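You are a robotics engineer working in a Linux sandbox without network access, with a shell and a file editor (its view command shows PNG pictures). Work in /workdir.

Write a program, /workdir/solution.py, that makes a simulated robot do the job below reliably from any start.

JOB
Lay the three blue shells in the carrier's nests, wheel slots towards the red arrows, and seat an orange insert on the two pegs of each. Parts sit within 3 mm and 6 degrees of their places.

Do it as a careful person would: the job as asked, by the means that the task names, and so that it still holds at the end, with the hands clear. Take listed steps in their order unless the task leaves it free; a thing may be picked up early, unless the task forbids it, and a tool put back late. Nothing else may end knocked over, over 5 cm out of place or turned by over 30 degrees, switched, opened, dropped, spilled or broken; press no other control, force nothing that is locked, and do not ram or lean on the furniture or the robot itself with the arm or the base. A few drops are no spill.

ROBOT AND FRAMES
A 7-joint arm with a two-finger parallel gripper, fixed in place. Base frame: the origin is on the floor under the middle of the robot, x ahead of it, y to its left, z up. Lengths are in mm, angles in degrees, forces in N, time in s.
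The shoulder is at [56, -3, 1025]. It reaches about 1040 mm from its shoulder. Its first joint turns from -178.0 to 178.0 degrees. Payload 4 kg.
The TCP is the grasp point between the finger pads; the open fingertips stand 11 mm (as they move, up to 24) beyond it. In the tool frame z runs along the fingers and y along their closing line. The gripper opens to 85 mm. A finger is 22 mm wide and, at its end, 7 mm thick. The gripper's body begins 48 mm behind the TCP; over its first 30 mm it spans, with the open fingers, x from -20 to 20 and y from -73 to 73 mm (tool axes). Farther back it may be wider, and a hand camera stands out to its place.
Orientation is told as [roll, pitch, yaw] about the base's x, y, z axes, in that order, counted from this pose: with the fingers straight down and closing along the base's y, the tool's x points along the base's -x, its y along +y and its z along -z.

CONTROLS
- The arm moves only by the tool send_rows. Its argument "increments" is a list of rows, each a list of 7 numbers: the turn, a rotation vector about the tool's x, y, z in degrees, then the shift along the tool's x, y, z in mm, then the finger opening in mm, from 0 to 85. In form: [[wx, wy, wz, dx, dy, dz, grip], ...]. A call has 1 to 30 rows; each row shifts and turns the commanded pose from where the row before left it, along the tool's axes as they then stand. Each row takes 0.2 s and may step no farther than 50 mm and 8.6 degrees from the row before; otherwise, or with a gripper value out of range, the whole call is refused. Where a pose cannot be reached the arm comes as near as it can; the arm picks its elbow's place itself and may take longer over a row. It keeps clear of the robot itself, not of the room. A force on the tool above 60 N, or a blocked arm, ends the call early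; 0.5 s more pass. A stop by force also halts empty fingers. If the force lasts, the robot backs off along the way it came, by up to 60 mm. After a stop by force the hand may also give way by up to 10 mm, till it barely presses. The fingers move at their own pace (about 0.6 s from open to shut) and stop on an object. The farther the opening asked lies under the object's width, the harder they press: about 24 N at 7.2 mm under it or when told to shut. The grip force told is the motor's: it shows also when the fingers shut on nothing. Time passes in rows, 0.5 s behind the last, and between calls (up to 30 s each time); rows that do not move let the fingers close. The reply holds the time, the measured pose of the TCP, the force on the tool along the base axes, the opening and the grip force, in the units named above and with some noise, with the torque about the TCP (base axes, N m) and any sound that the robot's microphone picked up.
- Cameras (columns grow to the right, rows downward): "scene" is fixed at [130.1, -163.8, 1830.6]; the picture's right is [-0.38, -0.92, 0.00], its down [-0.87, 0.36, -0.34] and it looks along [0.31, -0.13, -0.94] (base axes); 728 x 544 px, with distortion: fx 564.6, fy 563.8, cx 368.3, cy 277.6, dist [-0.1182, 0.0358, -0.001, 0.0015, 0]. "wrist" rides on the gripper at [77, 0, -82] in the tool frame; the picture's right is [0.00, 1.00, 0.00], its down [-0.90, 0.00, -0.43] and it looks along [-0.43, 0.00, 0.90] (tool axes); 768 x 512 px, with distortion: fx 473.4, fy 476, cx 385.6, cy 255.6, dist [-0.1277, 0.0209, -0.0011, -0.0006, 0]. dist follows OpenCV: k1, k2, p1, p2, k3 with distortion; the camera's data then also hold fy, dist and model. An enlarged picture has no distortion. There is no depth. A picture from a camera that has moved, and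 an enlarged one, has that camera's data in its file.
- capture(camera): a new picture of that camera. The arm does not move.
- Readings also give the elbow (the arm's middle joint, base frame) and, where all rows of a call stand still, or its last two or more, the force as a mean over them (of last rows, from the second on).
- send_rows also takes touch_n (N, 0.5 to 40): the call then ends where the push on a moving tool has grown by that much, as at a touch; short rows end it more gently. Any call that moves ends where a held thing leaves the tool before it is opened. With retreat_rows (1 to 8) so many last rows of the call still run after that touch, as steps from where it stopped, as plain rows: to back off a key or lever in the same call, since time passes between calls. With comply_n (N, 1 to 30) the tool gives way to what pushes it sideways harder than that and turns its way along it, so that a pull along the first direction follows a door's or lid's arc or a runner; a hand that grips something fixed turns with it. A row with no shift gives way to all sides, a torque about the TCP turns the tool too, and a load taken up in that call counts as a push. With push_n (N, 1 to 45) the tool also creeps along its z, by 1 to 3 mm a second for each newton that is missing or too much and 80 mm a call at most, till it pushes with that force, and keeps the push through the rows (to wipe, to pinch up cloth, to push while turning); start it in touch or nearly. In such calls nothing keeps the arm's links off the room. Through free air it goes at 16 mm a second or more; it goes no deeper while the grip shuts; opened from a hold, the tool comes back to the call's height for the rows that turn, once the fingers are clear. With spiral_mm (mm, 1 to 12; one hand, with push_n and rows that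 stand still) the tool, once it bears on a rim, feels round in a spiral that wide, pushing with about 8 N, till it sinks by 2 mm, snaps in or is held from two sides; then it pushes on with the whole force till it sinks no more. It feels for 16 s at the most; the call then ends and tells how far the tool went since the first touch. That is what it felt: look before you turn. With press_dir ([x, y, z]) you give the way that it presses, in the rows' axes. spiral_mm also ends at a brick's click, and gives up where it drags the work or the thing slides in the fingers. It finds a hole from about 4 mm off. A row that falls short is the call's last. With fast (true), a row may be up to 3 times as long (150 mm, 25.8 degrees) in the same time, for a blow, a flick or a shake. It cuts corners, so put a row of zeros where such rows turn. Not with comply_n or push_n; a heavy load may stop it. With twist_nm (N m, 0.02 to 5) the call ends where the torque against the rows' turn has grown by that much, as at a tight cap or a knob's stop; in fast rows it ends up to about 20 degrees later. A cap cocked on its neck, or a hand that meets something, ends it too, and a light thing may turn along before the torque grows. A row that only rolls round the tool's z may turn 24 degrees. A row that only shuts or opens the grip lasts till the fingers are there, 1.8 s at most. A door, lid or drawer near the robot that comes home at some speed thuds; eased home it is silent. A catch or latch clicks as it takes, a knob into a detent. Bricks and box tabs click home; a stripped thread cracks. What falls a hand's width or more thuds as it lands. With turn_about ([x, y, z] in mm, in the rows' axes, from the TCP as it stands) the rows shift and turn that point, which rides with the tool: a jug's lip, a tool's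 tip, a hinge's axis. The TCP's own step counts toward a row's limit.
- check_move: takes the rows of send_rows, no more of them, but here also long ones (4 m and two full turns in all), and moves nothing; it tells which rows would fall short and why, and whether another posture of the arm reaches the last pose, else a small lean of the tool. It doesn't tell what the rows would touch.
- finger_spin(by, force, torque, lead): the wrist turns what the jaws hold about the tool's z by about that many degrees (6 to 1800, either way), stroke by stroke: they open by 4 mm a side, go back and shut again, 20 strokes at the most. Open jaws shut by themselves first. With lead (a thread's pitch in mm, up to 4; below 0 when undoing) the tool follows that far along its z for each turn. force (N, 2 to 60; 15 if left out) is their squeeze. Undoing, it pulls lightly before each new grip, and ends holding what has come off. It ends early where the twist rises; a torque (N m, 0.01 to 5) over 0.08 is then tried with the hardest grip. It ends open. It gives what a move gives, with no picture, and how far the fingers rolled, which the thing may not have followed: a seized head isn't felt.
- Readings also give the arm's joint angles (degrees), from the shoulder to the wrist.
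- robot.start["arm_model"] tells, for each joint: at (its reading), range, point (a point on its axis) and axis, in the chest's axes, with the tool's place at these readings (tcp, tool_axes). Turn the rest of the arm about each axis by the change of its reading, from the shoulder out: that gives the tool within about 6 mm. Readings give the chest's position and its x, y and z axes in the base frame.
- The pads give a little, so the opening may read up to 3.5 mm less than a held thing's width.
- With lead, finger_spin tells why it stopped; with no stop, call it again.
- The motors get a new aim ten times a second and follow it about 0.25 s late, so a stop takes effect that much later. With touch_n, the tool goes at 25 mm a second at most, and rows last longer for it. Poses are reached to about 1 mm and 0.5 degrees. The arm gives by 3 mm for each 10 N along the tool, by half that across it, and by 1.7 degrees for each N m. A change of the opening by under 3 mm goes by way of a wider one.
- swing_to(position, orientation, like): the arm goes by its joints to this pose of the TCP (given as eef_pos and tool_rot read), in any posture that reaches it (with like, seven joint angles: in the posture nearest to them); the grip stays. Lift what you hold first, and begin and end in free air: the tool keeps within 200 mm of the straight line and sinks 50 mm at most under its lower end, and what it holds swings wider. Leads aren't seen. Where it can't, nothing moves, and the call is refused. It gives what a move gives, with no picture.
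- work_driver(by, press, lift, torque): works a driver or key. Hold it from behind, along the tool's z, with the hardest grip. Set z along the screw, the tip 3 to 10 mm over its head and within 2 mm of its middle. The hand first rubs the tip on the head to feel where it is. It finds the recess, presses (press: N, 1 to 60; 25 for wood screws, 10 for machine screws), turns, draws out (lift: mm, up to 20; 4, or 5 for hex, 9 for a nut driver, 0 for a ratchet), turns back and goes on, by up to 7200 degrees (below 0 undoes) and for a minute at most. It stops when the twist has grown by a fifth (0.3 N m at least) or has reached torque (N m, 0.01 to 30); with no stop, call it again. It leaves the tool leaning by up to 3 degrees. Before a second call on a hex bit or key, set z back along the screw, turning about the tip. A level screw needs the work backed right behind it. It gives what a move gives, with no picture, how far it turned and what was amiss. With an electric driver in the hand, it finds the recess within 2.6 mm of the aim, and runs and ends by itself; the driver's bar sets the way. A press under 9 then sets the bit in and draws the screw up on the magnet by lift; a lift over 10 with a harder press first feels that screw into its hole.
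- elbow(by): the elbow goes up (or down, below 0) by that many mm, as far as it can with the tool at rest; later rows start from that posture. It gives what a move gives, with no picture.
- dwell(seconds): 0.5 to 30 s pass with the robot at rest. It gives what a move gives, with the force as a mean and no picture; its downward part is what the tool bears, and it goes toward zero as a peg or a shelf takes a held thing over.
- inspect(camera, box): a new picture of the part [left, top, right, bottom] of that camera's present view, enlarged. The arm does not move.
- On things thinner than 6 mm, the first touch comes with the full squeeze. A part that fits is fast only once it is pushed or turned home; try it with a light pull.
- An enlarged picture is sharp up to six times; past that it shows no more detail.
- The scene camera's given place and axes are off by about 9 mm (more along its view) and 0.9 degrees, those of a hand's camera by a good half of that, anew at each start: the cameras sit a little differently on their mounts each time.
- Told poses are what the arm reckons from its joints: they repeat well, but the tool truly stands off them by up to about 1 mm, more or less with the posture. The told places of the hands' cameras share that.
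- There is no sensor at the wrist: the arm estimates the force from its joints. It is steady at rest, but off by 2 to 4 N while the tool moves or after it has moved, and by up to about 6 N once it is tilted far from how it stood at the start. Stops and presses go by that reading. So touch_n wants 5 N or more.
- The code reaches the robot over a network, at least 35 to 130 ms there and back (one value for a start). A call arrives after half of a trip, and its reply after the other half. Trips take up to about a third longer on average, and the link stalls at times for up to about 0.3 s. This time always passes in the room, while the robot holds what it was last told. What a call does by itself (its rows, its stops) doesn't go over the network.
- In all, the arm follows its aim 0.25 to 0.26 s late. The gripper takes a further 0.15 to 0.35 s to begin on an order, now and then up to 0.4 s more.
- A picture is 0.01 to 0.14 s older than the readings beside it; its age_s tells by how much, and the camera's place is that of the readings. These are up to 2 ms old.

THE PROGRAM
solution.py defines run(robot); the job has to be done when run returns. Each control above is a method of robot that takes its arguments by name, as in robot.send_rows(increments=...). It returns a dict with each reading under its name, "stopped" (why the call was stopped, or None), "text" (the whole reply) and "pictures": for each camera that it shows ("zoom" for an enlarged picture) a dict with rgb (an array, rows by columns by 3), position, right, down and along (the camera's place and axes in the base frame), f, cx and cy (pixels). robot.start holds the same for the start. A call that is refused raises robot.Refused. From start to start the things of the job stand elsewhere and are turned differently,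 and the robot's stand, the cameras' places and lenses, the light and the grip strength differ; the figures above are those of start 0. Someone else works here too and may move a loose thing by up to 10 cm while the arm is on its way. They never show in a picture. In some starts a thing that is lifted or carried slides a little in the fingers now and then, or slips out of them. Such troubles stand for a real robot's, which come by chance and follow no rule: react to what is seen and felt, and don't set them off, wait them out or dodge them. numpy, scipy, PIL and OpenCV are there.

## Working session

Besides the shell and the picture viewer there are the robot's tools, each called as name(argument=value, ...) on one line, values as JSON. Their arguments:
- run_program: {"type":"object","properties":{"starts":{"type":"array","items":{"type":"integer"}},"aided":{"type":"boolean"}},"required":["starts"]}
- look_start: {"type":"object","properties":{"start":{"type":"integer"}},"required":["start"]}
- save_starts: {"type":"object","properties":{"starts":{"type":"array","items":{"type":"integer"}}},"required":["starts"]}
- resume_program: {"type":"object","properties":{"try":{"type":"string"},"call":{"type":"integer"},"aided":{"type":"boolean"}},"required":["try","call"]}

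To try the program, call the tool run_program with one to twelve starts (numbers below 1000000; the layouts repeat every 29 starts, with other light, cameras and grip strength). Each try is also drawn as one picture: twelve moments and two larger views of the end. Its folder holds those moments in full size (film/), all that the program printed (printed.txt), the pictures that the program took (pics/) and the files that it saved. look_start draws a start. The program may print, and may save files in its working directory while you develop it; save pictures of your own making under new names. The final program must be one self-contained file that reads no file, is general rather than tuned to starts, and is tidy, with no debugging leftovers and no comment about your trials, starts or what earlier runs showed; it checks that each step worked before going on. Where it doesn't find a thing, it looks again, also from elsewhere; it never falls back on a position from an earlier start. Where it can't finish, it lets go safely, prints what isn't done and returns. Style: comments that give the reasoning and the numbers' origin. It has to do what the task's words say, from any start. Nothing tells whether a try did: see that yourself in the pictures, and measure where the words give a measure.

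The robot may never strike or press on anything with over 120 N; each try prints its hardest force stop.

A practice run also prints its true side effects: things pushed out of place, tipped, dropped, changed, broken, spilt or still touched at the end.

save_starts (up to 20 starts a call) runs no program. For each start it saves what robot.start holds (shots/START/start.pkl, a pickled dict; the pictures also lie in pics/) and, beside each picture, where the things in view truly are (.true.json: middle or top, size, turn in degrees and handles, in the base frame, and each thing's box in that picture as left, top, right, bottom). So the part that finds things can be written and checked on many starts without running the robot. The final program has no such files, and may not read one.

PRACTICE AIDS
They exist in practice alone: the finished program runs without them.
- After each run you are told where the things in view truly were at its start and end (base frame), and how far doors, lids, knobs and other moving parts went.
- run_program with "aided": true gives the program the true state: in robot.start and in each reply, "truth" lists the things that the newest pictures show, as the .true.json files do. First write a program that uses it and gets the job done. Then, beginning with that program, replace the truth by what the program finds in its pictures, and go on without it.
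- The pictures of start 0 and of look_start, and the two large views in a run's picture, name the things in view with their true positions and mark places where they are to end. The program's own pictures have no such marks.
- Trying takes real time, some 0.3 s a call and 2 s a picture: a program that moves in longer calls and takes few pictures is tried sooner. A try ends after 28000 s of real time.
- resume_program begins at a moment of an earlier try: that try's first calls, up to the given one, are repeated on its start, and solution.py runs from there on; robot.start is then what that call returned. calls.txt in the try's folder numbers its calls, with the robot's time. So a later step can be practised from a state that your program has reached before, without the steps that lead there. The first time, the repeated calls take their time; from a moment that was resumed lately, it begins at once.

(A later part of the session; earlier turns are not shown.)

```bash
cd /workdir; head -c 29000 src/6_job.py
```

```text
# ------------------------------------------------------------------------------------ the job

CARRY = 88.0        # TCP over the bench: a held shell then passes 17 above those in the nests
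UPRIGHT = [hand((0, 0, z), yaw) for z in (25, CARRY + 50) for yaw in range(0, 360, 90)]
SHELL_GRIP = (6.0, 0.0, 31.0)       # at its widest, with the pads 8 down over the rim
# Walls at which a shell can be pinched: a point on the rim, the way the wall faces, its lean.
WALLS = [((-62.4, 0, 21.5), 180, 35), ((62.4, 0, 19.5), 0, 35)] + [
    ((x, side * y, z), side * facing, lean) for side in (-1, 1) for (x, y, z), facing, lean in
    (((-49.8, 23.0, 24.0), 130, 25), ((6.0, 38.7, 28.5), 90, 22), ((52.6, 22.7, 22.5), 46, 25))]
SPARE = 10.0        # the fingers come down on an insert opened this much wider than it
# Ways to take an insert, as a point on the closing line and its direction. Only the grip by the
# middle of the long sides will do for seating; the others serve to get it out of an awkward place.
SIDES, ENDS = ((0, 0, 0), 90), ((0, -6, 0), 0)
HALVES, SLANTS = [((13, 0, 0), 90), ((-13, 0, 0), 90)], [((4.6, 1.2, 0), -34), ((-4.6, 1.2, 0), 34)]
LANE = -108.0       # x of the way round the carrier's front: an insert passes the shells by 15
# Where to look for parts, as y in the carrier's frame; one view covers some 300 to each side.
CARRIER_VIEWS, SHELL_VIEWS, INSERT_VIEWS = (0, -150, 150), (-380, -650, 300), (200, -100, 450, -400)
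ROUNDS = 30         # six parts take eight to twelve rounds; the rest is for mishaps


class Job:
    def __init__(self, robot):
        self.robot, self.arm = robot, Arm(robot)
        self.mount, self.carrier, self.card, self.bench = TOLD_MOUNT, None, None, None
        self.shells = {}        # by nest: the pose of a shell that was seen to lie right in it
        self.seated = set()     # the nests whose insert was seen to be seated
        self.tried = []         # the places of parts that were gone for, but not got
        self.refuge = None      # while a part is held: a tool pose and an opening to let it go safely

    # ---- looking

    def look(self):
        return View(self.robot.capture(camera="wrist")["pictures"]["wrist"], self.arm.tool, self.mount)

    def zoom(self, points, margin):
        """An enlarged view of these points, with a margin in mm around them. It has its own
        exposure, so that light things are not washed out as they are in the whole picture."""
        whole = View(self.robot.start["pictures"]["wrist"], self.arm.tool, self.mount)
        pixels, size = whole.pixels(points), np.array(whole.rgb.shape[1::-1])
        border = margin * whole.focal[0] / norm(points[0] - whole.camera[:3, 3])
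        low = np.clip(pixels.min(0) - border, 0, size - 32)
        high = np.clip(pixels.max(0) + border, low + 32, size)
        reply = self.robot.inspect(camera="wrist", box=[int(edge) for edge in (*low, *high)])
        return View(reply["pictures"]["zoom"], self.arm.tool, self.mount)

    def measure(self, shape, guess, reach):
        """The pose of a part that is within the reach of where it is expected, or None."""
        view = self.zoom(apply(guess, shape.corners), reach + 3)
        found, hits = locate([view], [shape], guess, [5, 5, 5, 8, 8, 5], reach)
        return found if hits > FOUND else None

    def track(self, shape, guess, reach, name):
        """Measure a part that has to be there."""
        found = self.measure(shape, guess, reach)
        if found is None:
            raise Trouble(f"the {name} is not where it was")
        return found

    def vantage(self, target, yaw):
        """A pose that points the fingers at the target, from above shoulder height and from near
        enough to stay clear of the card. The camera is on the far side: that is mid-range for
        the last joint, and the fingers hide nothing but the floor."""
        out = (target - self.arm.shoulder) * [1, 1, 0]
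        place = self.arm.shoulder + out * min(1, 440 / norm(out)) + 85 * UP
        return hand(place, yaw + 180, tip_to(place - target))

    def overview(self, y):
        goal = self.vantage(apply(self.carrier, [80, y, 0]), yaw_of(self.carrier))
        self.travel(goal)
        if self.arm.elbow_aside() > 50:     # each turn of the hand swings it out a little for good
            self.arm.swing(goal)
        return self.look()

    def free_spot(self, view, wish, radius, poses=UPRIGHT, vacated=np.inf):
        """The place nearest to the wish where there is bare mat, and from which the tool can take
        these poses well clear of the card. An insert about to be lifted leaves its place vacated."""
        step = 4
        wish = np.array([*wish[:2], self.bench])
        grid = square(wish, 500, step)
        bare = view.sample(cv2.medianBlur(view.mask(is_mat), 5), grid) > 0.5
        bare |= norm(grid - vacated, axis=2) < INSERT_LENGTH / 2 + 10
        room = cv2.distanceTransform(np.pad(bare, 1).astype(np.uint8), cv2.DIST_L2, 5)[1:-1, 1:-1]
        for spot in sorted(grid[room * step > radius], key=lambda spot: norm(spot - wish)):
            if all(self.arm.reaches(T) and self.clearance(T) > 20 for T in flat(*spot) @ poses):
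                return spot
        raise Trouble("there is no free place on the bench")

    # ---- moving

    def clearance(self, T, opening=OPEN):
        """How far the hand at T stays in front of, beside or above the card."""
        x, y, z = apply(inv(self.card) @ T, hand_corners(opening)).T
        return np.max([(CARD_SLOPE * z - x) / np.hypot(1, CARD_SLOPE), abs(y) - CARD_HALF_WIDTH,
                       z - CARD_HEIGHT], 0).min()

    def lifted(self, T):
        return at_height(T, max(T[2, 3], self.bench + CARRY))

    def travel(self, goal):
        """Up to carrying height, across, and down to the goal. Where the straight way across comes
        near the card, it goes round at 130 before it, where the hand can turn freely."""
        step = 40 if self.refuge is None else 25
        if self.arm.tool[2, 3] < self.bench + CARRY - 3:
            self.arm.move(self.lifted(self.arm.tool), 15)
        over = self.lifted(goal)
        if min(self.clearance(T, self.arm.opening) for T in self.arm.line(over)) < 12:
            for end in (self.arm.tool, over):
                back = max(0, (inv(self.card) @ end)[0, 3] + 130)
                self.arm.move(pose(end[:3, :3], end[:3, 3] - back * self.card[:3, 0]), step)
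        self.arm.move(over, step)
        if goal[2, 3] < over[2, 3] - 3:
            self.arm.move(goal, 15)

    def way_round(self, part, grip, opening, yaw=0, target=None):
        """Of the two ways round to take a part, the one that keeps the hand off the card and the
        last joint farthest from its stops, also at the target. Gives the tool's pose on the part."""
        def cost(on_part):
            poses = [T @ on_part for T in (part, target) if T is not None]
            return max(abs(self.arm.twist(T)) - 100 * min(0, self.clearance(T, opening) - 5) for T in poses)
        return min((hand(grip, yaw + turn) for turn in (0, 180)), key=cost)

    def misses(self, place):
        return sum(norm(place[:2] - other[:2]) < 15 for other in self.tried)

    def go_for(self, part):
        """Note a try at a part; gives how many have failed there, so that this one can differ."""
        self.tried.append(part[:3, 3])
        return self.misses(part[:3, 3]) - 1

    def hover(self, goal, back, opening):
        """Go to where the fingers point at their goal on a part, from so far back."""
        if self.clearance(goal, opening) < -3:      # the model of the hand is 3 or more too full
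            raise Trouble("the card is in the hand's way")
        self.arm.grip(opening)
        self.travel(goal @ flat(0, 0, -back))

    def take(self, goal, free, widths):
        """Go to the goal, the last stretch by feel, and shut the fingers. They have the part as
        planned if they got there and then stand between the two widths."""
        arm, opening = self.arm, self.arm.fingers
        arm.move(goal @ flat(0, 0, -free), 10, within=1)
        if arm.feel(goal, 2.5) > 2.8:
            raise Trouble("the fingers did not get down to the part")
        if not widths[0] < arm.grip(0) < widths[1]:
            arm.grip(opening)
            raise Trouble("the fingers did not close on the part as they should")
        self.tried = [place for place in self.tried if norm(place[:2] - self.tried[-1][:2]) >= 15]
        self.refuge = arm.tool, opening

    def release(self, opening):
        self.arm.grip(opening)
        self.refuge = None

    def put_down(self, carry, goal, opening):
        """Carry the held part to the goal, lower it till it touches, and let it go. It may hang
        askew, so the last 25 are felt."""
        carry(raised(goal, 25))
        self.arm.feel(raised(goal, -3), 2.5)
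        self.release(opening)

    def recover(self):
        """After a mishap: put down what is still held, and rise.
        What fell may have hit the finished work, so that is then looked over."""
        if self.refuge is not None:
            place, opening = self.refuge
            if self.arm.grip(0) > 1:
                self.put_down(self.travel, place, opening)
            self.release(opening)
            for y in list(self.shells):
                self.check(y)
        if self.bench is not None:
            self.arm.move(self.lifted(self.arm.tool @ flat(0, 0, -20)), 15)

    # ---- the carrier

    def find_carrier(self):
        arm = self.arm
        # Straight up is safe from any start. The swing then gives the elbow-up posture, high enough
        # to stay over the card even where it sinks by its 50.
        arm.move(at_height(arm.tool, arm.shoulder[2] + 125))
        heading = bearing(arm.wrist(arm.tool))
        ahead = flat(*arm.shoulder, heading)
        arm.swing(ahead @ hand([400, 0, 125], 180))
        for turn in (0, 35, 70, 35, 0, -35, -70):       # a view is some 70 degrees wide
            target = apply(ahead @ flat(0, 0, 0, turn), [580, 0, -260])
            arm.move(self.vantage(target, heading + turn))
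            carrier = spot_carrier(self.look())
            if carrier is not None:
                break
        else:
            raise Trouble("the carrier was not found")
        # One tilted view from above and three upright ones from different sides fix the camera.
        arm.move(self.vantage(apply(carrier, [80, 0, 0]), yaw_of(carrier)))
        views = [self.look()]
        for x, y, z, yaw in ((-30, -40, 170, 90), (-20, 0, 200, 180), (-30, 40, 170, 270)):
            arm.move(carrier @ hand([x, y, z], yaw))
            views.append(self.look())
        self.mount, carrier = calibrate(views, carrier)
        views[0].camera = views[0].tool @ self.mount
        behind = carrier @ flat(95, 0, -PLATE)      # the card stands just behind the plate's edge
        self.card, _ = locate(views[:1], [CARD], behind, [20, 40, 0, 0, 0, 5], 45)
        self.carrier, self.bench = carrier, carrier[2, 3] - PLATE

    def nest(self, y):
        return self.carrier @ flat(0, y, 0)

    def on_carrier(self, place, margin):
        """Whether a place is within the margin of the ground that the three laid shells cover."""
        x, y, _ = apply(inv(self.carrier), place)
        return abs(x) < SHELL_LENGTH / 2 + margin and abs(y) < NESTS[2] + SHELL_WIDTH / 2 + margin

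    def check(self, y):
        """Look closely at a nest, and note whether its shell lies right and its insert is seated."""
        self.seated.discard(y)
        self.shells.pop(y, None)
        self.travel(self.nest(y) @ hand([-25, 0, CARRY - PLATE], 180))
        shell = self.measure(SHELL, self.nest(y), 4)
        if shell is not None and near(shell, self.nest(y), 2, 3):       # the job allows 3 and 6
            self.shells[y] = shell
            seat = shell @ flat(0, 0, SHELL_FLOOR)
            insert = self.measure(INSERT, seat, 3)
            if insert is not None and near(insert, seat, 1.2, 3):
                self.seated.add(y)

    # ---- shells

    def loose_shell(self, view, whole, choose=lambda place: True):
        """The loose shell in the view that is easiest to get, or None. It must be wholly in the
        camera's whole picture, to be measured."""
        guesses = spot_shells(view, self.card, self.shells.values())
        for guess in sorted(guesses, key=lambda T: gap(T, self.carrier)[0] + 200 * self.misses(T[:3, 3])):
            corners = apply(guess, SHELL.corners)
            pixels = whole.pixels(corners)
            if choose(guess[:3, 3]) and np.all((pixels > 0) & (pixels < whole.rgb.shape[1::-1])):
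                shell = fit_shell(self.zoom(corners, 20), guess)
                if shell is not None:
                    return shell
        return None

    def next_shell(self):
        """The shell to take next, and an overview of its surroundings. One that lies astray on the
        carrier comes first, and no other is brought until the open nests are seen to be bare."""
        for y in CARRIER_VIEWS:
            view = self.overview(y)
            close = self.zoom(apply(self.carrier, ring(mirrored([(-120, 200), (110, 200)]), 0)), 0)
            shell = self.loose_shell(close, view, lambda place: self.on_carrier(place, SHELL_LENGTH / 2))
            if shell is not None:
                return shell, view
            if all(ring_seen(close, [self.nest(y)]) > 0.75 for y in NESTS if y not in self.shells):
                break
        else:
            raise Trouble("something lies on a nest")
        for y in SHELL_VIEWS:
            view = self.overview(y)
            shell = self.loose_shell(view, view)
            if shell is not None:
                return shell, view
        raise Trouble("no loose shell was found")

    def shell_round(self):
        """Lay a shell, or bring it to where it can be taken. The farthest nest is filled first,
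        so that no shell is carried over another."""
        shell, view = self.next_shell()
        for y in set(NESTS) - set(self.shells):
            if near(shell, self.nest(y), 6, 4):         # from afar it seems up to 4 too high
                self.check(y)
                if y in self.shells:
                    return
        misses = self.go_for(shell)
        if misses % 3 == 0 and self.arm.reaches(self.lifted(shell @ hand(SHELL_GRIP, 0))):
            self.lay_shell(shell, max(set(NESTS) - set(self.shells), key=lambda y: gap(shell, self.nest(y))))
        else:
            self.fetch_shell(shell, view, misses // 2)

    def lay_shell(self, shell, y):
        """Take a shell across its width and lay it in a nest."""
        arm, nest = self.arm, self.nest(y)
        on_shell = self.way_round(shell, SHELL_GRIP, OPEN, target=nest)
        self.hover(shell @ on_shell, 25, OPEN)
        shell = self.track(SHELL, shell, 8, "shell")        # there is only 2.7 to spare on each side
        self.take(shell @ on_shell, 14, (SHELL_WIDTH - 4, SHELL_WIDTH + 3))
        self.travel(self.lifted(nest @ on_shell))
        held = self.track(SHELL, arm.tool @ inv(on_shell), 15, "held shell")
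        goal = nest @ inv(held) @ arm.tool
        arm.move(raised(goal, 12), 10, within=1)
        if arm.feel(raised(goal, -4), 2) > 9:       # 5 too high: it rests on a nest's wall at best
            raise Trouble("something lies under the shell")
        self.release(OPEN)
        self.check(y)

    def fetch_shell(self, shell, view, choice):
        """Pinch a wall of a shell that is hemmed in or too far for an upright hand, and bring it
        to a free place. At a wall that faces the robot the hand leans, which adds 150 to its reach."""
        arm = self.arm
        home = (arm.shoulder - shell[:3, 3]) * [1, 1, 0]
        walls = sorted(WALLS, key=lambda wall: abs(wrap(yaw_of(shell) + wall[1] - bearing(home))))
        rim, facing, lean = walls[choice % 3]
        back = spin(facing * UP) @ spin([0, lean, 0]) @ UP
        place = rim + back * (fingertips(0) - 8)        # the pads take the top 8 of the wall
        on_shell = max((hand(place, facing + turn, tip_to(back)) for turn in (-90, 90)),
                       key=lambda T: min(self.clearance(shell @ T), 40) - abs(arm.twist(shell @ T)) / 10)
        # Within 620 of the shoulder both the leaning and the upright hand are well within reach.
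        spot = self.free_spot(view, arm.shoulder - home * min(1, 620 / norm(home)), SHELL_LENGTH / 2 + 15)
        self.hover(shell @ on_shell, 50, OPEN)              # open wide, the fingers hide less of it
        shell = self.track(SHELL, shell, 8, "shell")
        arm.grip(20)
        self.take(shell @ on_shell, 15, (0.8, 7))
        self.put_down(self.travel, flat(*spot, yaw_of(shell)) @ on_shell, 16)
        arm.move(arm.tool @ flat(0, 0, -40), 10)

    # ---- inserts

    def insert_round(self):
        """Find a loose insert, the nearest first, and take it on by one step."""
        def effort(patch):
            return norm(patch[0] - self.arm.shoulder) + 100 * self.misses(patch[0])

        def loose(place):
            return all(norm(place - self.shells[y][:3, 3]) > INSERT_WIDTH for y in self.seated)

        for y in INSERT_VIEWS:
            view = self.overview(y)
            for place, radius in sorted(orange_patches(view, self.card, self.bench + 15), key=effort):
                if loose(place):
                    first = self.zoom(square(place, radius, 2 * radius).reshape(-1, 3), 12)
                    insert = fit_insert([first], place, radius)
                    if insert is not None and loose(insert[:3, 3]):
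                        return self.handle_insert(face_up(insert), first, view)
        raise Trouble("no loose insert was found")

    def handle_insert(self, insert, first, overview):
        """Look at an insert from close by. Seat it if it can be taken for that as it lies;
        if not, lay it on the open mat, by a grip that has not failed on it yet."""
        misses = self.go_for(insert)
        y = min(set(NESTS) - self.seated, key=lambda y: gap(insert, self.nest(y)))
        spot = self.free_spot(overview, insert[:3, 3], INSERT_LENGTH / 2 + 22)
        # Fingertips that do not reach its underside ride over it. Any deeper than 2, and they would
        # meet the shell's floor before the pegs are well in the holes.
        grip, opening = (0, 0, fingertips(INSERT_WIDTH) - 2), INSERT_WIDTH + SPARE
        on_insert = self.way_round(levelled(insert), grip, opening, target=self.shells[y])
        above = raised(levelled(insert) @ on_insert, 45)
        self.arm.grip(opening)
        self.travel(raised(above, max(0, 3 * (5 - self.clearance(above, opening)))))
        found = self.find_insert(insert, first)
        insert = face_up(found)
        grips = grips_for(insert)
        choice, leaning = grips[misses % len(grips)], tilt(insert) > 8
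        if found[2, 2] < 0:
            self.turn_over(insert, choice)
        elif choice != SIDES or leaning:
            self.lay_flat(insert, choice, flat(*spot, yaw_of(insert)))
        else:
            self.take(insert @ on_insert, 12, (INSERT_WIDTH - 3.5, INSERT_WIDTH + 2))
            self.refuge = flat(*spot, yaw_of(insert)) @ on_insert, opening
            self.seat(inv(insert) @ self.arm.tool, y)

    def find_insert(self, guess, *earlier):
        """The pose of an insert that lies within 15 of the guess, whichever way up."""
        insert = fit_insert([*earlier, self.zoom(apply(guess, INSERT.corners), 15)], guess[:3, 3], 15)
        if insert is None:
            raise Trouble("the insert is not where it was")
        return insert

    def lay_flat(self, insert, grip, target):
        """Take an insert with an upright hand, as low as it goes, and lay it at a pose on the mat."""
        line = levelled(insert @ flat(*grip[0], grip[1]))
        corners = apply(inv(line) @ insert, INSERT.corners * [1, 1, 0])
        x, _, z = corners[abs(corners[:, 1]) < 12].T        # what comes between the pads
        span, between = np.ptp(x), line @ flat((x.min() + x.max()) / 2, 0, z.min())
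        shift = target @ inv(levelled(insert))
        goal = between @ self.way_round(between, (0, 0, fingertips(span) - 1), span + SPARE, 90, shift @ between)
        self.hover(goal, 45, span + SPARE)
        if self.measure(INSERT, insert, 3) is None:
            raise Trouble("the insert is not where it was")
        self.take(goal, 25, (span - 6, INSERT_LENGTH + 2))
        self.put_down(self.bring_insert, at_height(shift @ goal, self.bench + fingertips(span)), span + SPARE)

    def turn_over(self, insert, grip):
        """Turn a face-down insert over, on the wide part of the mat. The hand takes it tipped 35
        degrees one way and stands it on its end tipped 75 the other way, which leaves camera and
        wrist some 15 above the mat. It then leans 20 past the upright, and sinks on to its other face."""
        arm, opening = self.arm, INSERT_WIDTH + SPARE
        on_insert = hand((0, 0, fingertips(INSERT_WIDTH)), 180)
        # Tipped, the finger's corner is 6.3 lower than the middle of its end; aim 1 deeper. The hand
        # first leans along the bench, off the card, and then out over the bench's front edge.
        tipped = [flat(0, 0, z, yaw) @ nudge([0, 0, 0, 0, lean, 0]) @ on_insert
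                  for z, yaw, lean in ((5.3, 0, 35), (INSERT_LENGTH / 2, -60, -75))]
        aside = flat(0, 0, 0, yaw_of(self.carrier) + 90) @ flat(-45, 0, 0)      # the camera needs 145 of mat
        place = flat(*self.free_spot(self.overview(SHELL_VIEWS[0]), apply(self.carrier, [-40, -290, 0]), 100,
                                     aside @ tipped, insert[:3, 3])) @ aside
        self.lay_flat(insert, grip, place)
        self.hover(place @ on_insert, 45, opening)
        insert = self.find_insert(place)
        if insert[2, 2] > 0:
            return
        self.go_for(insert)
        middle = flat(*insert[:2, 3], self.bench, yaw_of(face_up(insert)))
        taking, standing = min((middle, middle @ HALF_TURN), key=lambda T: gap(T, place)[1]) @ tipped
        arm.move(raised(taking, 25), 15)
        self.take(taking, 10, (INSERT_WIDTH - 3.5, INSERT_WIDTH + 2))
        for way in (raised(taking, 40), raised(standing, 20), standing):
            arm.move(way, 10)
        self.release(OPEN)

    def bring_insert(self, goal):
        """Carry the held insert to the goal. From beside the carrier it goes low, and round the
        front rather than across: should it slip, it lands on the mat and not among the shells."""
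        arm = self.arm
        if self.on_carrier(arm.tool[:3, 3], INSERT_LENGTH / 2):
            return self.travel(goal)
        low = self.bench + PLATE + 22 + fingertips(INSERT_WIDTH)    # 10 over an insert on its stand
        way = [at_height(T, low) for T in (arm.tool, goal)]
        if any(self.on_carrier(T[:3, 3], INSERT_LENGTH / 2) for T in arm.line(goal)):
            lane = [raised(T, 0) for T in way]
            for T in lane:
                T[:3, 3] += self.carrier[:3, 0] * (LANE - (inv(self.carrier) @ T)[0, 3])
            way[1:] = [*lane, at_height(lane[1], max(low, goal[2, 3]))]
        for T in (*way, goal):
            arm.move(T, 20)

    def seat(self, on_insert, y):
        """Put the held insert's holes over the pegs, and slide it down them."""
        arm, shell = self.arm, self.shells[y]
        # With the insert 36 up and 25 to the side away from the camera, that sees the pegs past it.
        self.bring_insert(shell @ flat(0, 0, 36) @ on_insert @ flat(-25, 0, 0))
        pegs, hits = locate([self.zoom(apply(shell, PEGS.corners), 12)], [PEGS], shell, [1, 1, 0, 0, 0, 0.1], 2)
        shell = pegs if hits > 0.8 else self.track(SHELL, shell, 4, "shell")     # a glint may hide them
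        held = self.held_insert(inv(on_insert), 8)
        for attempt in range(3):
            arm.move(raised(seating(shell, held), 11), 10, within=1)
            held = self.held_insert(held, 3)
            arm.move(raised(seating(shell, held), 7.5), 2, within=0.3)
            arm.feel(seating(shell, held), 1)
            for push in (None, {"spiral_mm": 2} if attempt else {}):
                if push is not None:        # a steady push slides it off the pegs' round tips
                    arm.send([[0] * 6] * 4, push_n=10, **push)
                held = self.held_insert(held, 3)
                holes = apply(inv(shell) @ arm.tool @ held, ring(PEG_PLACES, 0))
                if holes[:, 2].max() < PEG_TOP - 1.5 and abs(holes[:, :2] - PEG_PLACES).max() < 1.2:
                    self.release(INSERT_WIDTH + 5)      # any wider, and the fingers meet the walls
                    return self.check(y)
        raise Trouble("the insert did not go onto the pegs")

    def held_insert(self, guess, reach):
        """The held insert's pose in the tool's frame."""
        return inv(self.arm.tool) @ self.track(INSERT, self.arm.tool @ guess, reach, "held insert")

    # ---- all together

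    def round(self):
        """One step of the job; gives True once all of it is done and has been checked again."""
        if self.carrier is None:
            self.find_carrier()
        elif self.refuge is not None:
            self.recover()
        elif len(self.shells) < len(NESTS):
            self.shell_round()
        elif len(self.seated) < len(NESTS):
            self.insert_round()
        else:
            for y in NESTS:
                self.check(y)
            return len(self.seated) == len(NESTS)
        return False

    def attempt(self, step):
        try:
            return step()
        except (Trouble, self.robot.Refused) as trouble:
            print(f"Setback: {trouble}")
            if step != self.recover:
                self.attempt(self.recover)
            return False


def grips_for(insert):
    """The ways to take an insert, likeliest first. What it leans on is under its higher part."""
    lengthwise, crosswise = np.degrees(np.arcsin(insert[2, :2]))
    lower, higher = sorted(HALVES, key=lambda grip: grip[0][0] * lengthwise)
    if abs(lengthwise) > 8:
        return [lower, ENDS, *SLANTS, SIDES]
    return [ENDS, *SLANTS, SIDES] if abs(crosswise) > 8 else [SIDES, ENDS, lower, higher, *SLANTS]


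def seating(shell, held):
    """The tool's pose that has the held insert's holes round the foot of the pegs. The finger on
    the keys' side comes down on a rib 3 high, so the hand leans by 4 degrees to let the other one,
    and the holes with it, go deeper."""
    roll = np.degrees(np.arcsin(-held[2, 1])) - 4
    hinge = flat(0, PEG_PLACES[0][1], 0)
    return shell @ flat(0, 0, SHELL_FLOOR) @ hinge @ nudge([0, 0, 0, roll, 0, 0]) @ inv(hinge) @ inv(held)


def run(robot):
    job = Job(robot)
    done = any(job.attempt(job.round) for _ in range(ROUNDS))
    job.attempt(job.recover)
    if done:
        print("Done: three shells lie in the nests, each with an insert seated on its pegs.")
    else:
        print(f"Not done: {len(NESTS) - len(job.shells)} of the shells are not known to lie in their nests, "
              f"and {len(NESTS) - len(job.seated)} of the inserts are not known to be seated.")
```

```bash
cd /workdir; tail -c +29001 src/6_job.py; cat dev/debug.py dev/h.py dev/lg.sh dev/x_flip.py
```

```text
# ==== development logging
import sys as _sys, pickle as _pk, functools as _ft
_log=open('log.txt','w'); _J=[None]
def _sh(T):
    if T is None: return None
    if isinstance(T,np.ndarray) and T.shape==(4,4):
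        C=_J[0].carrier if _J[0] is not None and _J[0].carrier is not None else np.eye(4); T=inv(C)@T
        if T[2,2]<0: T=T@pose(DOWN,[0,0,0])
        y,l=yaw_and_lean(T[:3,:3]); return '(%.1f %.1f %.1f y%.1f t%.1f,%.1f)'%(*T[:3,3],y,l[0],l[1])
    if isinstance(T,np.ndarray): return str(T.round(1).tolist())
    if isinstance(T,(tuple,list)): return '['+' '.join(str(_sh(t)) for t in T)+']'
    if isinstance(T,float): return '%.2f'%T
    if isinstance(T,View): return 'v%s'%getattr(T,'n','')
    if isinstance(T,Shape): return [k for k,v in globals().items() if v is T][0]
    if isinstance(T,(Job,Arm)) or 'dict_values' in str(type(T)): return ''
    if callable(T): return ''
    return T
def _p(*a): print(*a,file=_log,flush=True)
def _wrap(o,n,pre=False,state=False):
    f=getattr(o,n)
    @_ft.wraps(f)
    def g(*a,**k):
        if pre: _p('>>',n,*map(_sh,a))
        try: r=f(*a,**k)
        except Trouble as e:
            if not hasattr(e,'seen'): e.seen=1; _p('!!',n,e)
            raise
        if state:
            A=a[0]; R=A.reply; _p('     ',n,*map(_sh,a[1:] if n!='send' else []),k or '','->',_sh(r) if not isinstance(r,str) else r[:90],_sh(A.tool),'op',R['opening'],'F',R['ft_force'],'t',R['time'],np.round(R['joint angles']).astype(int).tolist())
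        elif not pre and not (n=='locate' and _sys._getframe(1).f_code.co_name in ('fitted','<genexpr>','fit_shell')): _p('   ',n,*map(_sh,a[:3]),'->',_sh(r))
        return r
    setattr(o,n,g)
class _G:
    def __getattr__(s,n): return globals()[n]
    def __setattr__(s,n,v): globals()[n]=v
for _n in ('locate','fit_insert','spot_shells','spot_carrier','fit_shell'): _wrap(_G(),_n)
for _n in ('move','feel','grip','swing'): _wrap(Arm,_n,state=True)
for _n in ('find_carrier','shell_round','lay_shell','fetch_shell','insert_round','handle_insert','lay_flat','turn_over','seat','check','recover','put_down','take','bring_insert'):
    if hasattr(Job,_n): _wrap(Job,_n,pre=True)
_wrap(Job,'free_spot')
_send=Arm.send
def _send2(s,steps,**k):
    r=_send(s,steps,**k)
    if 'push_n' in k: _p('      push',k,_sh(s.tool),s.reply['ft_force'],r,[l for l in s.reply['text'].split('\n') if 'went' in l])
    return r
Arm.send=_send2
_solve=solve
def solve(a,b,c):
    x,h=_solve(a,b,c)
    if len(b)>6: _p('    cal',x.round(2).tolist(),np.round(h,2).tolist())
    return x,h
_N=[0]
for _n in ('look','zoom'):
    def _mk(f):
        def g(s,*a):
            v=f(s,*a); _N[0]+=1; v.n=_N[0]
            _pk.dump(dict(jpg=cv2.imencode('.png',v.rgb.astype(np.uint8))[1],tool=v.tool,camera=v.camera,focal=v.focal,centre=v.centre,dist=v.dist,carrier=s.carrier,card=s.card),open('v%03d.pkl'%v.n,'wb')); return v
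        return g
    setattr(Job,_n,_mk(getattr(Job,_n)))
_init=Job.__init__
def _init2(s,r): _init(s,r); _J[0]=s
Job.__init__=_init2
import sys; sys.path.insert(0,'/workdir/dev')
import lib,pickle,time,glob,os,re; from lib import *; from pm import montage
np.set_printoptions(suppress=True,precision=2,linewidth=200)
def load(run,n):
    f=glob.glob(f'/workdir/runs/{run}*/v{n:03d}.pkl')[0] if '/' not in run else f'{run}/v{n:03d}.pkl'
    d=pickle.load(open(f,'rb')); v=View.__new__(View)
    v.rgb=cv2.imdecode(d['jpg'],1).astype(np.float32); v.layers={}
    for k in ('tool','camera','focal','centre','dist','carrier','card'): setattr(v,k,d[k])
    return v
def P(x,y,z,yaw,a=0,b=0): return pose(spin([a,b,0])@spin(yaw*UP),[x,y,z])
def show(T,C=np.eye(4)):
    if T is None: return None
    T=inv(C)@T; y,l=yaw_and_lean(T[:3,:3]); return '(%.2f %.2f %.2f y%.1f t%.1f,%.1f)'%(*T[:3,3],y,l[0],l[1])
def draw(v,items=(),label=None):
    im=np.ascontiguousarray(v.rgb[:,:,::-1].astype(np.uint8))
    for sh,T in items:
        if T is None: continue
        Q,_=sh.outline(inv(v.camera)@T)
        for p in v.pixels(apply(T,Q)): cv2.circle(im,tuple(int(round(c*16)) for c in np.clip(p,-1e4,1e4)),14,(255,0,255),-1,cv2.LINE_AA,4)
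    if label: cv2.putText(im,str(label),(5,30),0,1,(0,255,255),2)
    return im
if __name__=='__main__':
    run=sys.argv[1]; ns=list(map(int,sys.argv[2:]))
    montage([draw(load(run,n),label=n) for n in ns],min(3,len(ns)),500 if len(ns)>2 else 700,'/tmp/a.png')
#!/bin/sh
# lg.sh run from-pattern [lines]
f=$(ls -d /workdir/runs/$1*|tail -1)/log.txt
awk -v p="$2" -v k="${4:-1}" '$0~p{n++} n>=k' $f | sed 's/ t [0-9.]* \[.*$//; s/ -> None / -> /; s/{.within.: [0-9.]*}//; s/^ *//' | cut -c1-190 | head -${3:-60}

_fi=Job.find_insert; _K=[0]
def _fi2(s,*a):
    T=_fi(s,*a); _K[0]+=1
    return T@OVER if _K[0]<=2 else T
Job.find_insert=_fi2
```

```bash
cd /workdir; ls runs | tail -30; cat runs/021_start63/printed.txt; grep -n '!!\|>> ' runs/021_start63/log.txt | cut -c1-150 | head -150
```

```text
014_start0
014_start33
014_start43
015_start0
015_start33
015_start43
016_start59
016_start60
016_start61
016_start63
016_start64
016_start65
017_start0
018_start0
018_start65
019_start68
019_start71
019_start73
020_start68
020_start69
020_start70
021_start61
021_start63
021_start66
021_start67
021_start74
021_start75
021_start76
021_start77
021_start78
Setback: the arm was stopped: stopped in row 12: the held thing left the tool; the commanded pose is now the measured one
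Setback: the arm was stopped: stopped in row 9: the held thing left the tool; the commanded pose is now the measured one
Setback: the arm was stopped: stopped in row 7: the held thing left the tool; the commanded pose is now the measured one
Setback: the insert did not go onto the pegs
Setback: the insert is not where it was
Setback: the held insert is not where it was
Setback: the arm was stopped: stopped in row 30: the held thing left the tool; the commanded pose is now the measured one
Setback: the held insert is not where it was
Setback: the arm was stopped: stopped in row 12: the held thing left the tool; the commanded pose is now the measured one
Setback: the fingers did not close on the part as they should
Setback: the insert is not where it was
Setback: the insert is not where it was
Setback: the insert is not where it was
Setback: the insert is not where it was
Setback: the insert is not where it was
Setback: the insert is not where it was
Setback: the insert is not where it was
Setback: the insert is not where it was
Setback: the insert is not where it was
Setback: the insert is not where it was
Setback: the insert is not where it was
Setback: the insert is not where it was
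Setback: the insert is not where it was
Not done: 0 of the shells are not known to lie in their nests, and 2 of the inserts are not known to be seated.
1:>> find_carrier 
16:>> shell_round 
23:>> lay_shell  (-24.0 -230.9 -9.4 y1.7 t0.2,0.1) 100.00
28:>> take  (-16.8 -230.1 19.7 y-178.2 t-0.0,0.0) 14 [75.60 82.60]
38:>> check  100.00
43:>> shell_round 
49:>> lay_shell  (-37.3 -341.9 -8.6 y-2.6 t0.0,0.0) 0.00
54:>> take  (-30.3 -342.6 19.8 y177.4 t-0.1,0.1) 14 [75.60 82.60]
59:!! move the arm was stopped: stopped in row 12: the held thing left the tool; the commanded pose is now the measured one
60:>> recover 
63:>> check  100.00
68:>> shell_round 
73:>> lay_shell  (-15.7 -189.3 -8.4 y-9.7 t0.6,-0.3) 0.00
78:>> take  (-11.5 -191.8 19.6 y170.2 t-0.1,0.1) 14 [75.60 82.60]
83:!! move the arm was stopped: stopped in row 9: the held thing left the tool; the commanded pose is now the measured one
84:>> recover 
87:>> check  100.00
92:>> shell_round 
96:>> lay_shell  (0.3 -37.1 7.0 y-10.6 t11.9,-1.1) -100.00
101:>> take  (5.3 -44.6 35.0 y169.3 t11.3,-0.9) 14 [75.60 82.60]
111:>> check  -100.00
116:>> shell_round 
122:>> lay_shell  (-41.3 -508.0 -8.9 y77.7 t-0.2,0.1) 0.00
127:>> take  (-40.1 -503.2 19.9 y-102.3 t-0.1,-0.0) 14 [75.60 82.60]
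137:>> check  0.00
142:>> insert_round 
145:>> handle_insert  (-65.1 234.0 6.8 y-88.1 t0.1,-0.6) v45 v44
150:>> take  (-65.5 234.7 28.3 y91.9 t-0.4,-0.0) 12 [24.30 29.80]
154:>> seat  (-454.7 76.4 -749.4 y179.7 t-0.1,-0.1) 100.00
155:>> bring_insert  (-24.5 99.8 58.8 y-180.0 t-0.1,0.2)
169:>> check  100.00
174:>> insert_round 
177:>> handle_insert  (-10.3 223.8 6.0 y-100.8 t20.1,-0.2) v54 v53
183:>> lay_flat  (-10.3 223.9 5.8 y-101.1 t19.9,-0.7) [[13 0 0] 90] (-9.7 327.8 -12.0 y-101.1 t0.0,0.0)
188:>> take  (-12.6 211.9 20.7 y-101.1 t0.0,0.0) 25 [21.62 57.30]
192:>> put_down   (-12.1 315.8 11.8 y-101.1 t0.0,0.0) 37.62
193:>> bring_insert  (-12.1 315.8 36.8 y-101.1 t0.0,0.0)
199:>> insert_round 
203:>> handle_insert  (-8.4 328.7 -10.7 y-102.5 t0.2,-0.9) v58 v57
209:>> take  (-8.9 329.6 9.9 y77.8 t-0.3,0.2) 12 [24.30 29.80]
213:>> seat  (-455.5 77.2 -746.8 y179.4 t0.2,0.4) 0.00
214:>> bring_insert  (-25.7 0.8 61.3 y179.5 t0.2,0.7)
217:!! move the arm was stopped: stopped in row 7: the held thing left the tool; the commanded pose is now the measured one
218:>> recover 
221:>> check  -100.00
226:>> check  0.00
230:>> check  100.00
235:>> insert_round 
238:>> handle_insert  (-105.2 323.5 -10.5 y-95.6 t0.0,-0.4) v67 v66
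244:>> take  (-105.4 324.6 9.8 y84.4 t-0.2,0.1) 12 [24.30 29.80]
248:>> seat  (-455.5 77.5 -746.8 y179.7 t-0.1,-0.3) 0.00
249:>> bring_insert  (-25.8 1.0 61.2 y179.8 t-0.1,0.1)
278:!! seat the insert did not go onto the pegs
279:>> recover 
281:>> put_down   (-41.2 327.1 9.8 y84.4 t0.0,0.0) 37.80
288:>> check  -100.00
293:>> check  0.00
297:>> check  100.00
302:>> insert_round 
305:>> handle_insert  (-38.9 336.3 0.5 y54.3 t8.0,-52.9) v87 v86
311:!! handle_insert the insert is not where it was
312:>> recover 
314:>> insert_round 
317:>> handle_insert  (58.3 234.3 7.7 y-89.1 t0.7,0.3) v90 v89
322:>> take  (58.0 234.3 27.9 y-89.0 t0.4,-0.1) 12 [24.30 29.80]
326:>> seat  (-454.6 76.7 -749.4 y-0.2 t0.0,-0.0) 0.00
327:>> bring_insert  (24.7 -0.8 58.5 y-0.4 t-0.3,0.2)
335:!! seat the held insert is not where it was
336:>> recover 
338:>> put_down   (58.8 330.3 9.8 y-89.0 t0.0,0.0) 37.80
341:!! move the arm was stopped: stopped in row 30: the held thing left the tool; the commanded pose is now the measured one
342:>> recover 
345:>> check  -100.00
349:>> check  0.00
353:>> check  100.00
358:>> insert_round 
361:>> handle_insert  (-8.5 209.9 2.4 y161.1 t18.1,0.4) v101 v100
367:>> lay_flat  (-8.9 210.4 0.7 y161.1 t17.4,0.1) [[0 -6 0] 0] (12.2 329.8 -12.0 y161.1 t0.0,0.0)
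373:>> take  (-7.0 215.8 16.0 y-108.9 t0.0,0.0) 25 [49.01 57.30]
377:>> put_down   (14.1 335.2 8.0 y-108.9 t0.0,0.0) 65.01
378:>> bring_insert  (14.1 335.2 33.0 y-108.9 t0.0,0.0)
384:>> insert_round 
388:>> handle_insert  (11.6 329.0 -11.0 y162.1 t-0.3,0.5) v105 v104
394:>> take  (11.9 329.5 9.7 y-18.0 t-0.2,0.1) 12 [24.30 29.80]
398:>> seat  (-455.1 76.4 -747.0 y179.8 t-0.3,0.1) 0.00
399:>> bring_insert  (-25.7 -0.5 61.2 y179.5 t-0.6,0.5)
407:!! seat the held insert is not where it was
408:>> recover 
410:>> put_down   (59.9 380.8 9.8 y-18.0 t0.0,0.0) 37.80
417:>> check  -100.00
422:>> check  0.00
426:>> check  100.00
431:>> insert_round 
434:>> handle_insert  (64.1 378.1 -10.4 y162.2 t-0.5,0.2) v116 v115
440:>> take  (64.8 379.1 9.5 y-17.9 t-0.2,0.1) 12 [24.30 29.80]
444:>> seat  (-454.7 76.8 -746.6 y179.7 t-0.3,0.1) 0.00
445:>> bring_insert  (-25.0 -0.4 61.9 y179.5 t-0.6,0.4)
448:!! move the arm was stopped: stopped in row 12: the held thing left the tool; the commanded pose is now the measured one
449:>> recover 
452:>> check  -100.00
457:>> check  0.00
461:>> check  100.00
466:>> insert_round 
469:>> handle_insert  (-105.6 274.3 -6.2 y129.4 t0.3,-18.1) v125 v124
475:>> lay_flat  (-105.1 275.0 -6.6 y129.9 t0.2,-19.6) [[13 0 0] 90] (-105.1 350.3 -12.0 y129.9 t0.0,0.0)
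481:>> take  (-113.2 284.8 10.1 y-50.1 t0.0,0.0) 25 [20.49 57.30]
486:!! take the fingers did not close on the part as they should
487:>> recover 
489:>> insert_round 
493:>> handle_insert  (-38.7 336.9 -0.1 y54.1 t8.0,-52.9) v130 v128
499:!! handle_insert the insert is not where it was
500:>> recover 
502:>> insert_round 
507:>> handle_insert  (-38.3 336.8 -0.7 y54.2 t8.0,-53.0) v135 v132
513:!! handle_insert the insert is not where it was
514:>> recover 
516:>> insert_round 
521:>> handle_insert  (-38.7 336.1 -0.2 y54.4 t8.0,-52.6) v140 v137
527:!! handle_insert the insert is not where it was
528:>> recover 
530:>> insert_round 
535:>> handle_insert  (-38.3 337.0 0.3 y54.0 t8.1,-52.8) v145 v142
541:!! handle_insert the insert is not where it was
542:>> recover 
544:>> insert_round 
549:>> handle_insert  (-38.7 337.5 -0.3 y53.8 t8.2,-52.9) v150 v147
555:!! handle_insert the insert is not where it was
556:>> recover 
558:>> insert_round 
563:>> handle_insert  (-38.3 336.3 0.2 y54.2 t8.1,-52.6) v155 v152
569:!! handle_insert the insert is not where it was
570:>> recover 
572:>> insert_round 
577:>> handle_insert  (-38.2 337.0 -0.1 y53.8 t8.3,-52.6) v160 v157
583:!! handle_insert the insert is not where it was
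584:>> recover 
586:>> insert_round 
591:>> handle_insert  (-38.7 336.7 -0.1 y54.2 t8.1,-52.7) v165 v162
597:!! handle_insert the insert is not where it was
598:>> recover 
600:>> insert_round 
605:>> handle_insert  (-38.4 336.6 0.3 y54.4 t7.9,-52.9) v170 v167
611:!! handle_insert the insert is not where it was
612:>> recover 
614:>> insert_round 
619:>> handle_insert  (-38.9 337.0 -0.1 y54.5 t8.2,-52.3) v175 v172
625:!! handle_insert the insert is not where it was
626:>> recover 
628:>> insert_round 
633:>> handle_insert  (-38.8 337.1 -0.4 y54.1 t8.1,-52.8) v180 v177
```

```bash
cd /workdir/dev; python3 h.py 021_start63 87 88 129 130 131 128; cat t8.py t9.py
```

```text
from h import *
from multiprocessing import Pool
cv2.setNumThreads(1)
L=[]
import builtins
def mymax(a,key=None,**k):
    a=list(a)
    if len(a)==8 and isinstance(a[0],tuple) and len(a[0])==3: L[:]=a
    return builtins.max(a,key=key)
def job(a):
    run,l=a
    m=re.match(r'\s*fit_insert \[(.*?)\] (\[.*?\]).* -> (.*)',l)
    vs=[load(run,int(x[1:])) for x in m[1].split()]; C=vs[0].carrier
    om=lib.__dict__.get('max'); lib.max=lambda *a,**k: mymax(*a,**k) if len(a)==1 else builtins.max(*a,**k)
    T=lib.fit_insert(vs,np.array(eval(m[2])),12)
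    u=builtins.max(f[0] for f in L[0::2]); o=builtins.max(f[0] for f in L[1::2])
    return round(u-o,2),f"{run[-11:]} {m[1]} {show(T if T[2,2]>0 else T@OVER,C)} up {u:.2f} over {o:.2f}"
if __name__=='__main__':
    A=[]
    for f in sorted(glob.glob('/workdir/runs/01[3-6]*/log.txt')):
        Q=[l for l in open(f) if re.match(r'\s*fit_insert \[v\d+ v',l)]
        A+=[(os.path.dirname(f),l) for l in Q[:6]]
    with Pool(2) as p: R=sorted(p.map(job,A))
    print([r[0] for r in R])
    for r in R[:9]: print(r[1])
    v=load('016_start61',74); z=v.carrier[2,3]+3
    print([apply(inv(v.carrier),o.mean(0)).round() for o in orange_patches(v,v.card,z)])
from h import *
for f in sorted(glob.glob('/workdir/runs/0[12][0-9]*/log.txt')):
    L=open(f).read().split('\n')
    for i,l in enumerate(L):
        if l.startswith('!! seat the held insert'):
            m=re.search(r'\[v(\d+)\] \[INSERT\] \((.*?)\)',L[i-1]); v=load(os.path.dirname(f),int(m[1]))
            G=v.carrier@P(*[float(q) for q in re.findall(r'-?[\d.]+',m[2])])
            best=None
            for dx in (-8,-4,0,4,8):
              for dz in (-4,0,4):
                for p in (-15,0,15):
                    T,h=locate([v],[INSERT],G@nudge([dx,0,dz,0,p,0]),[3,1,3,10,10,3],2)
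                    if best is None or h>best[0]: best=(h,T)
            T2=fit_insert([v],G[:3,3],15)
            print(f[14:25],m[1],show(best[1],G),round(best[0],2),'| search',show(T2,G))
```

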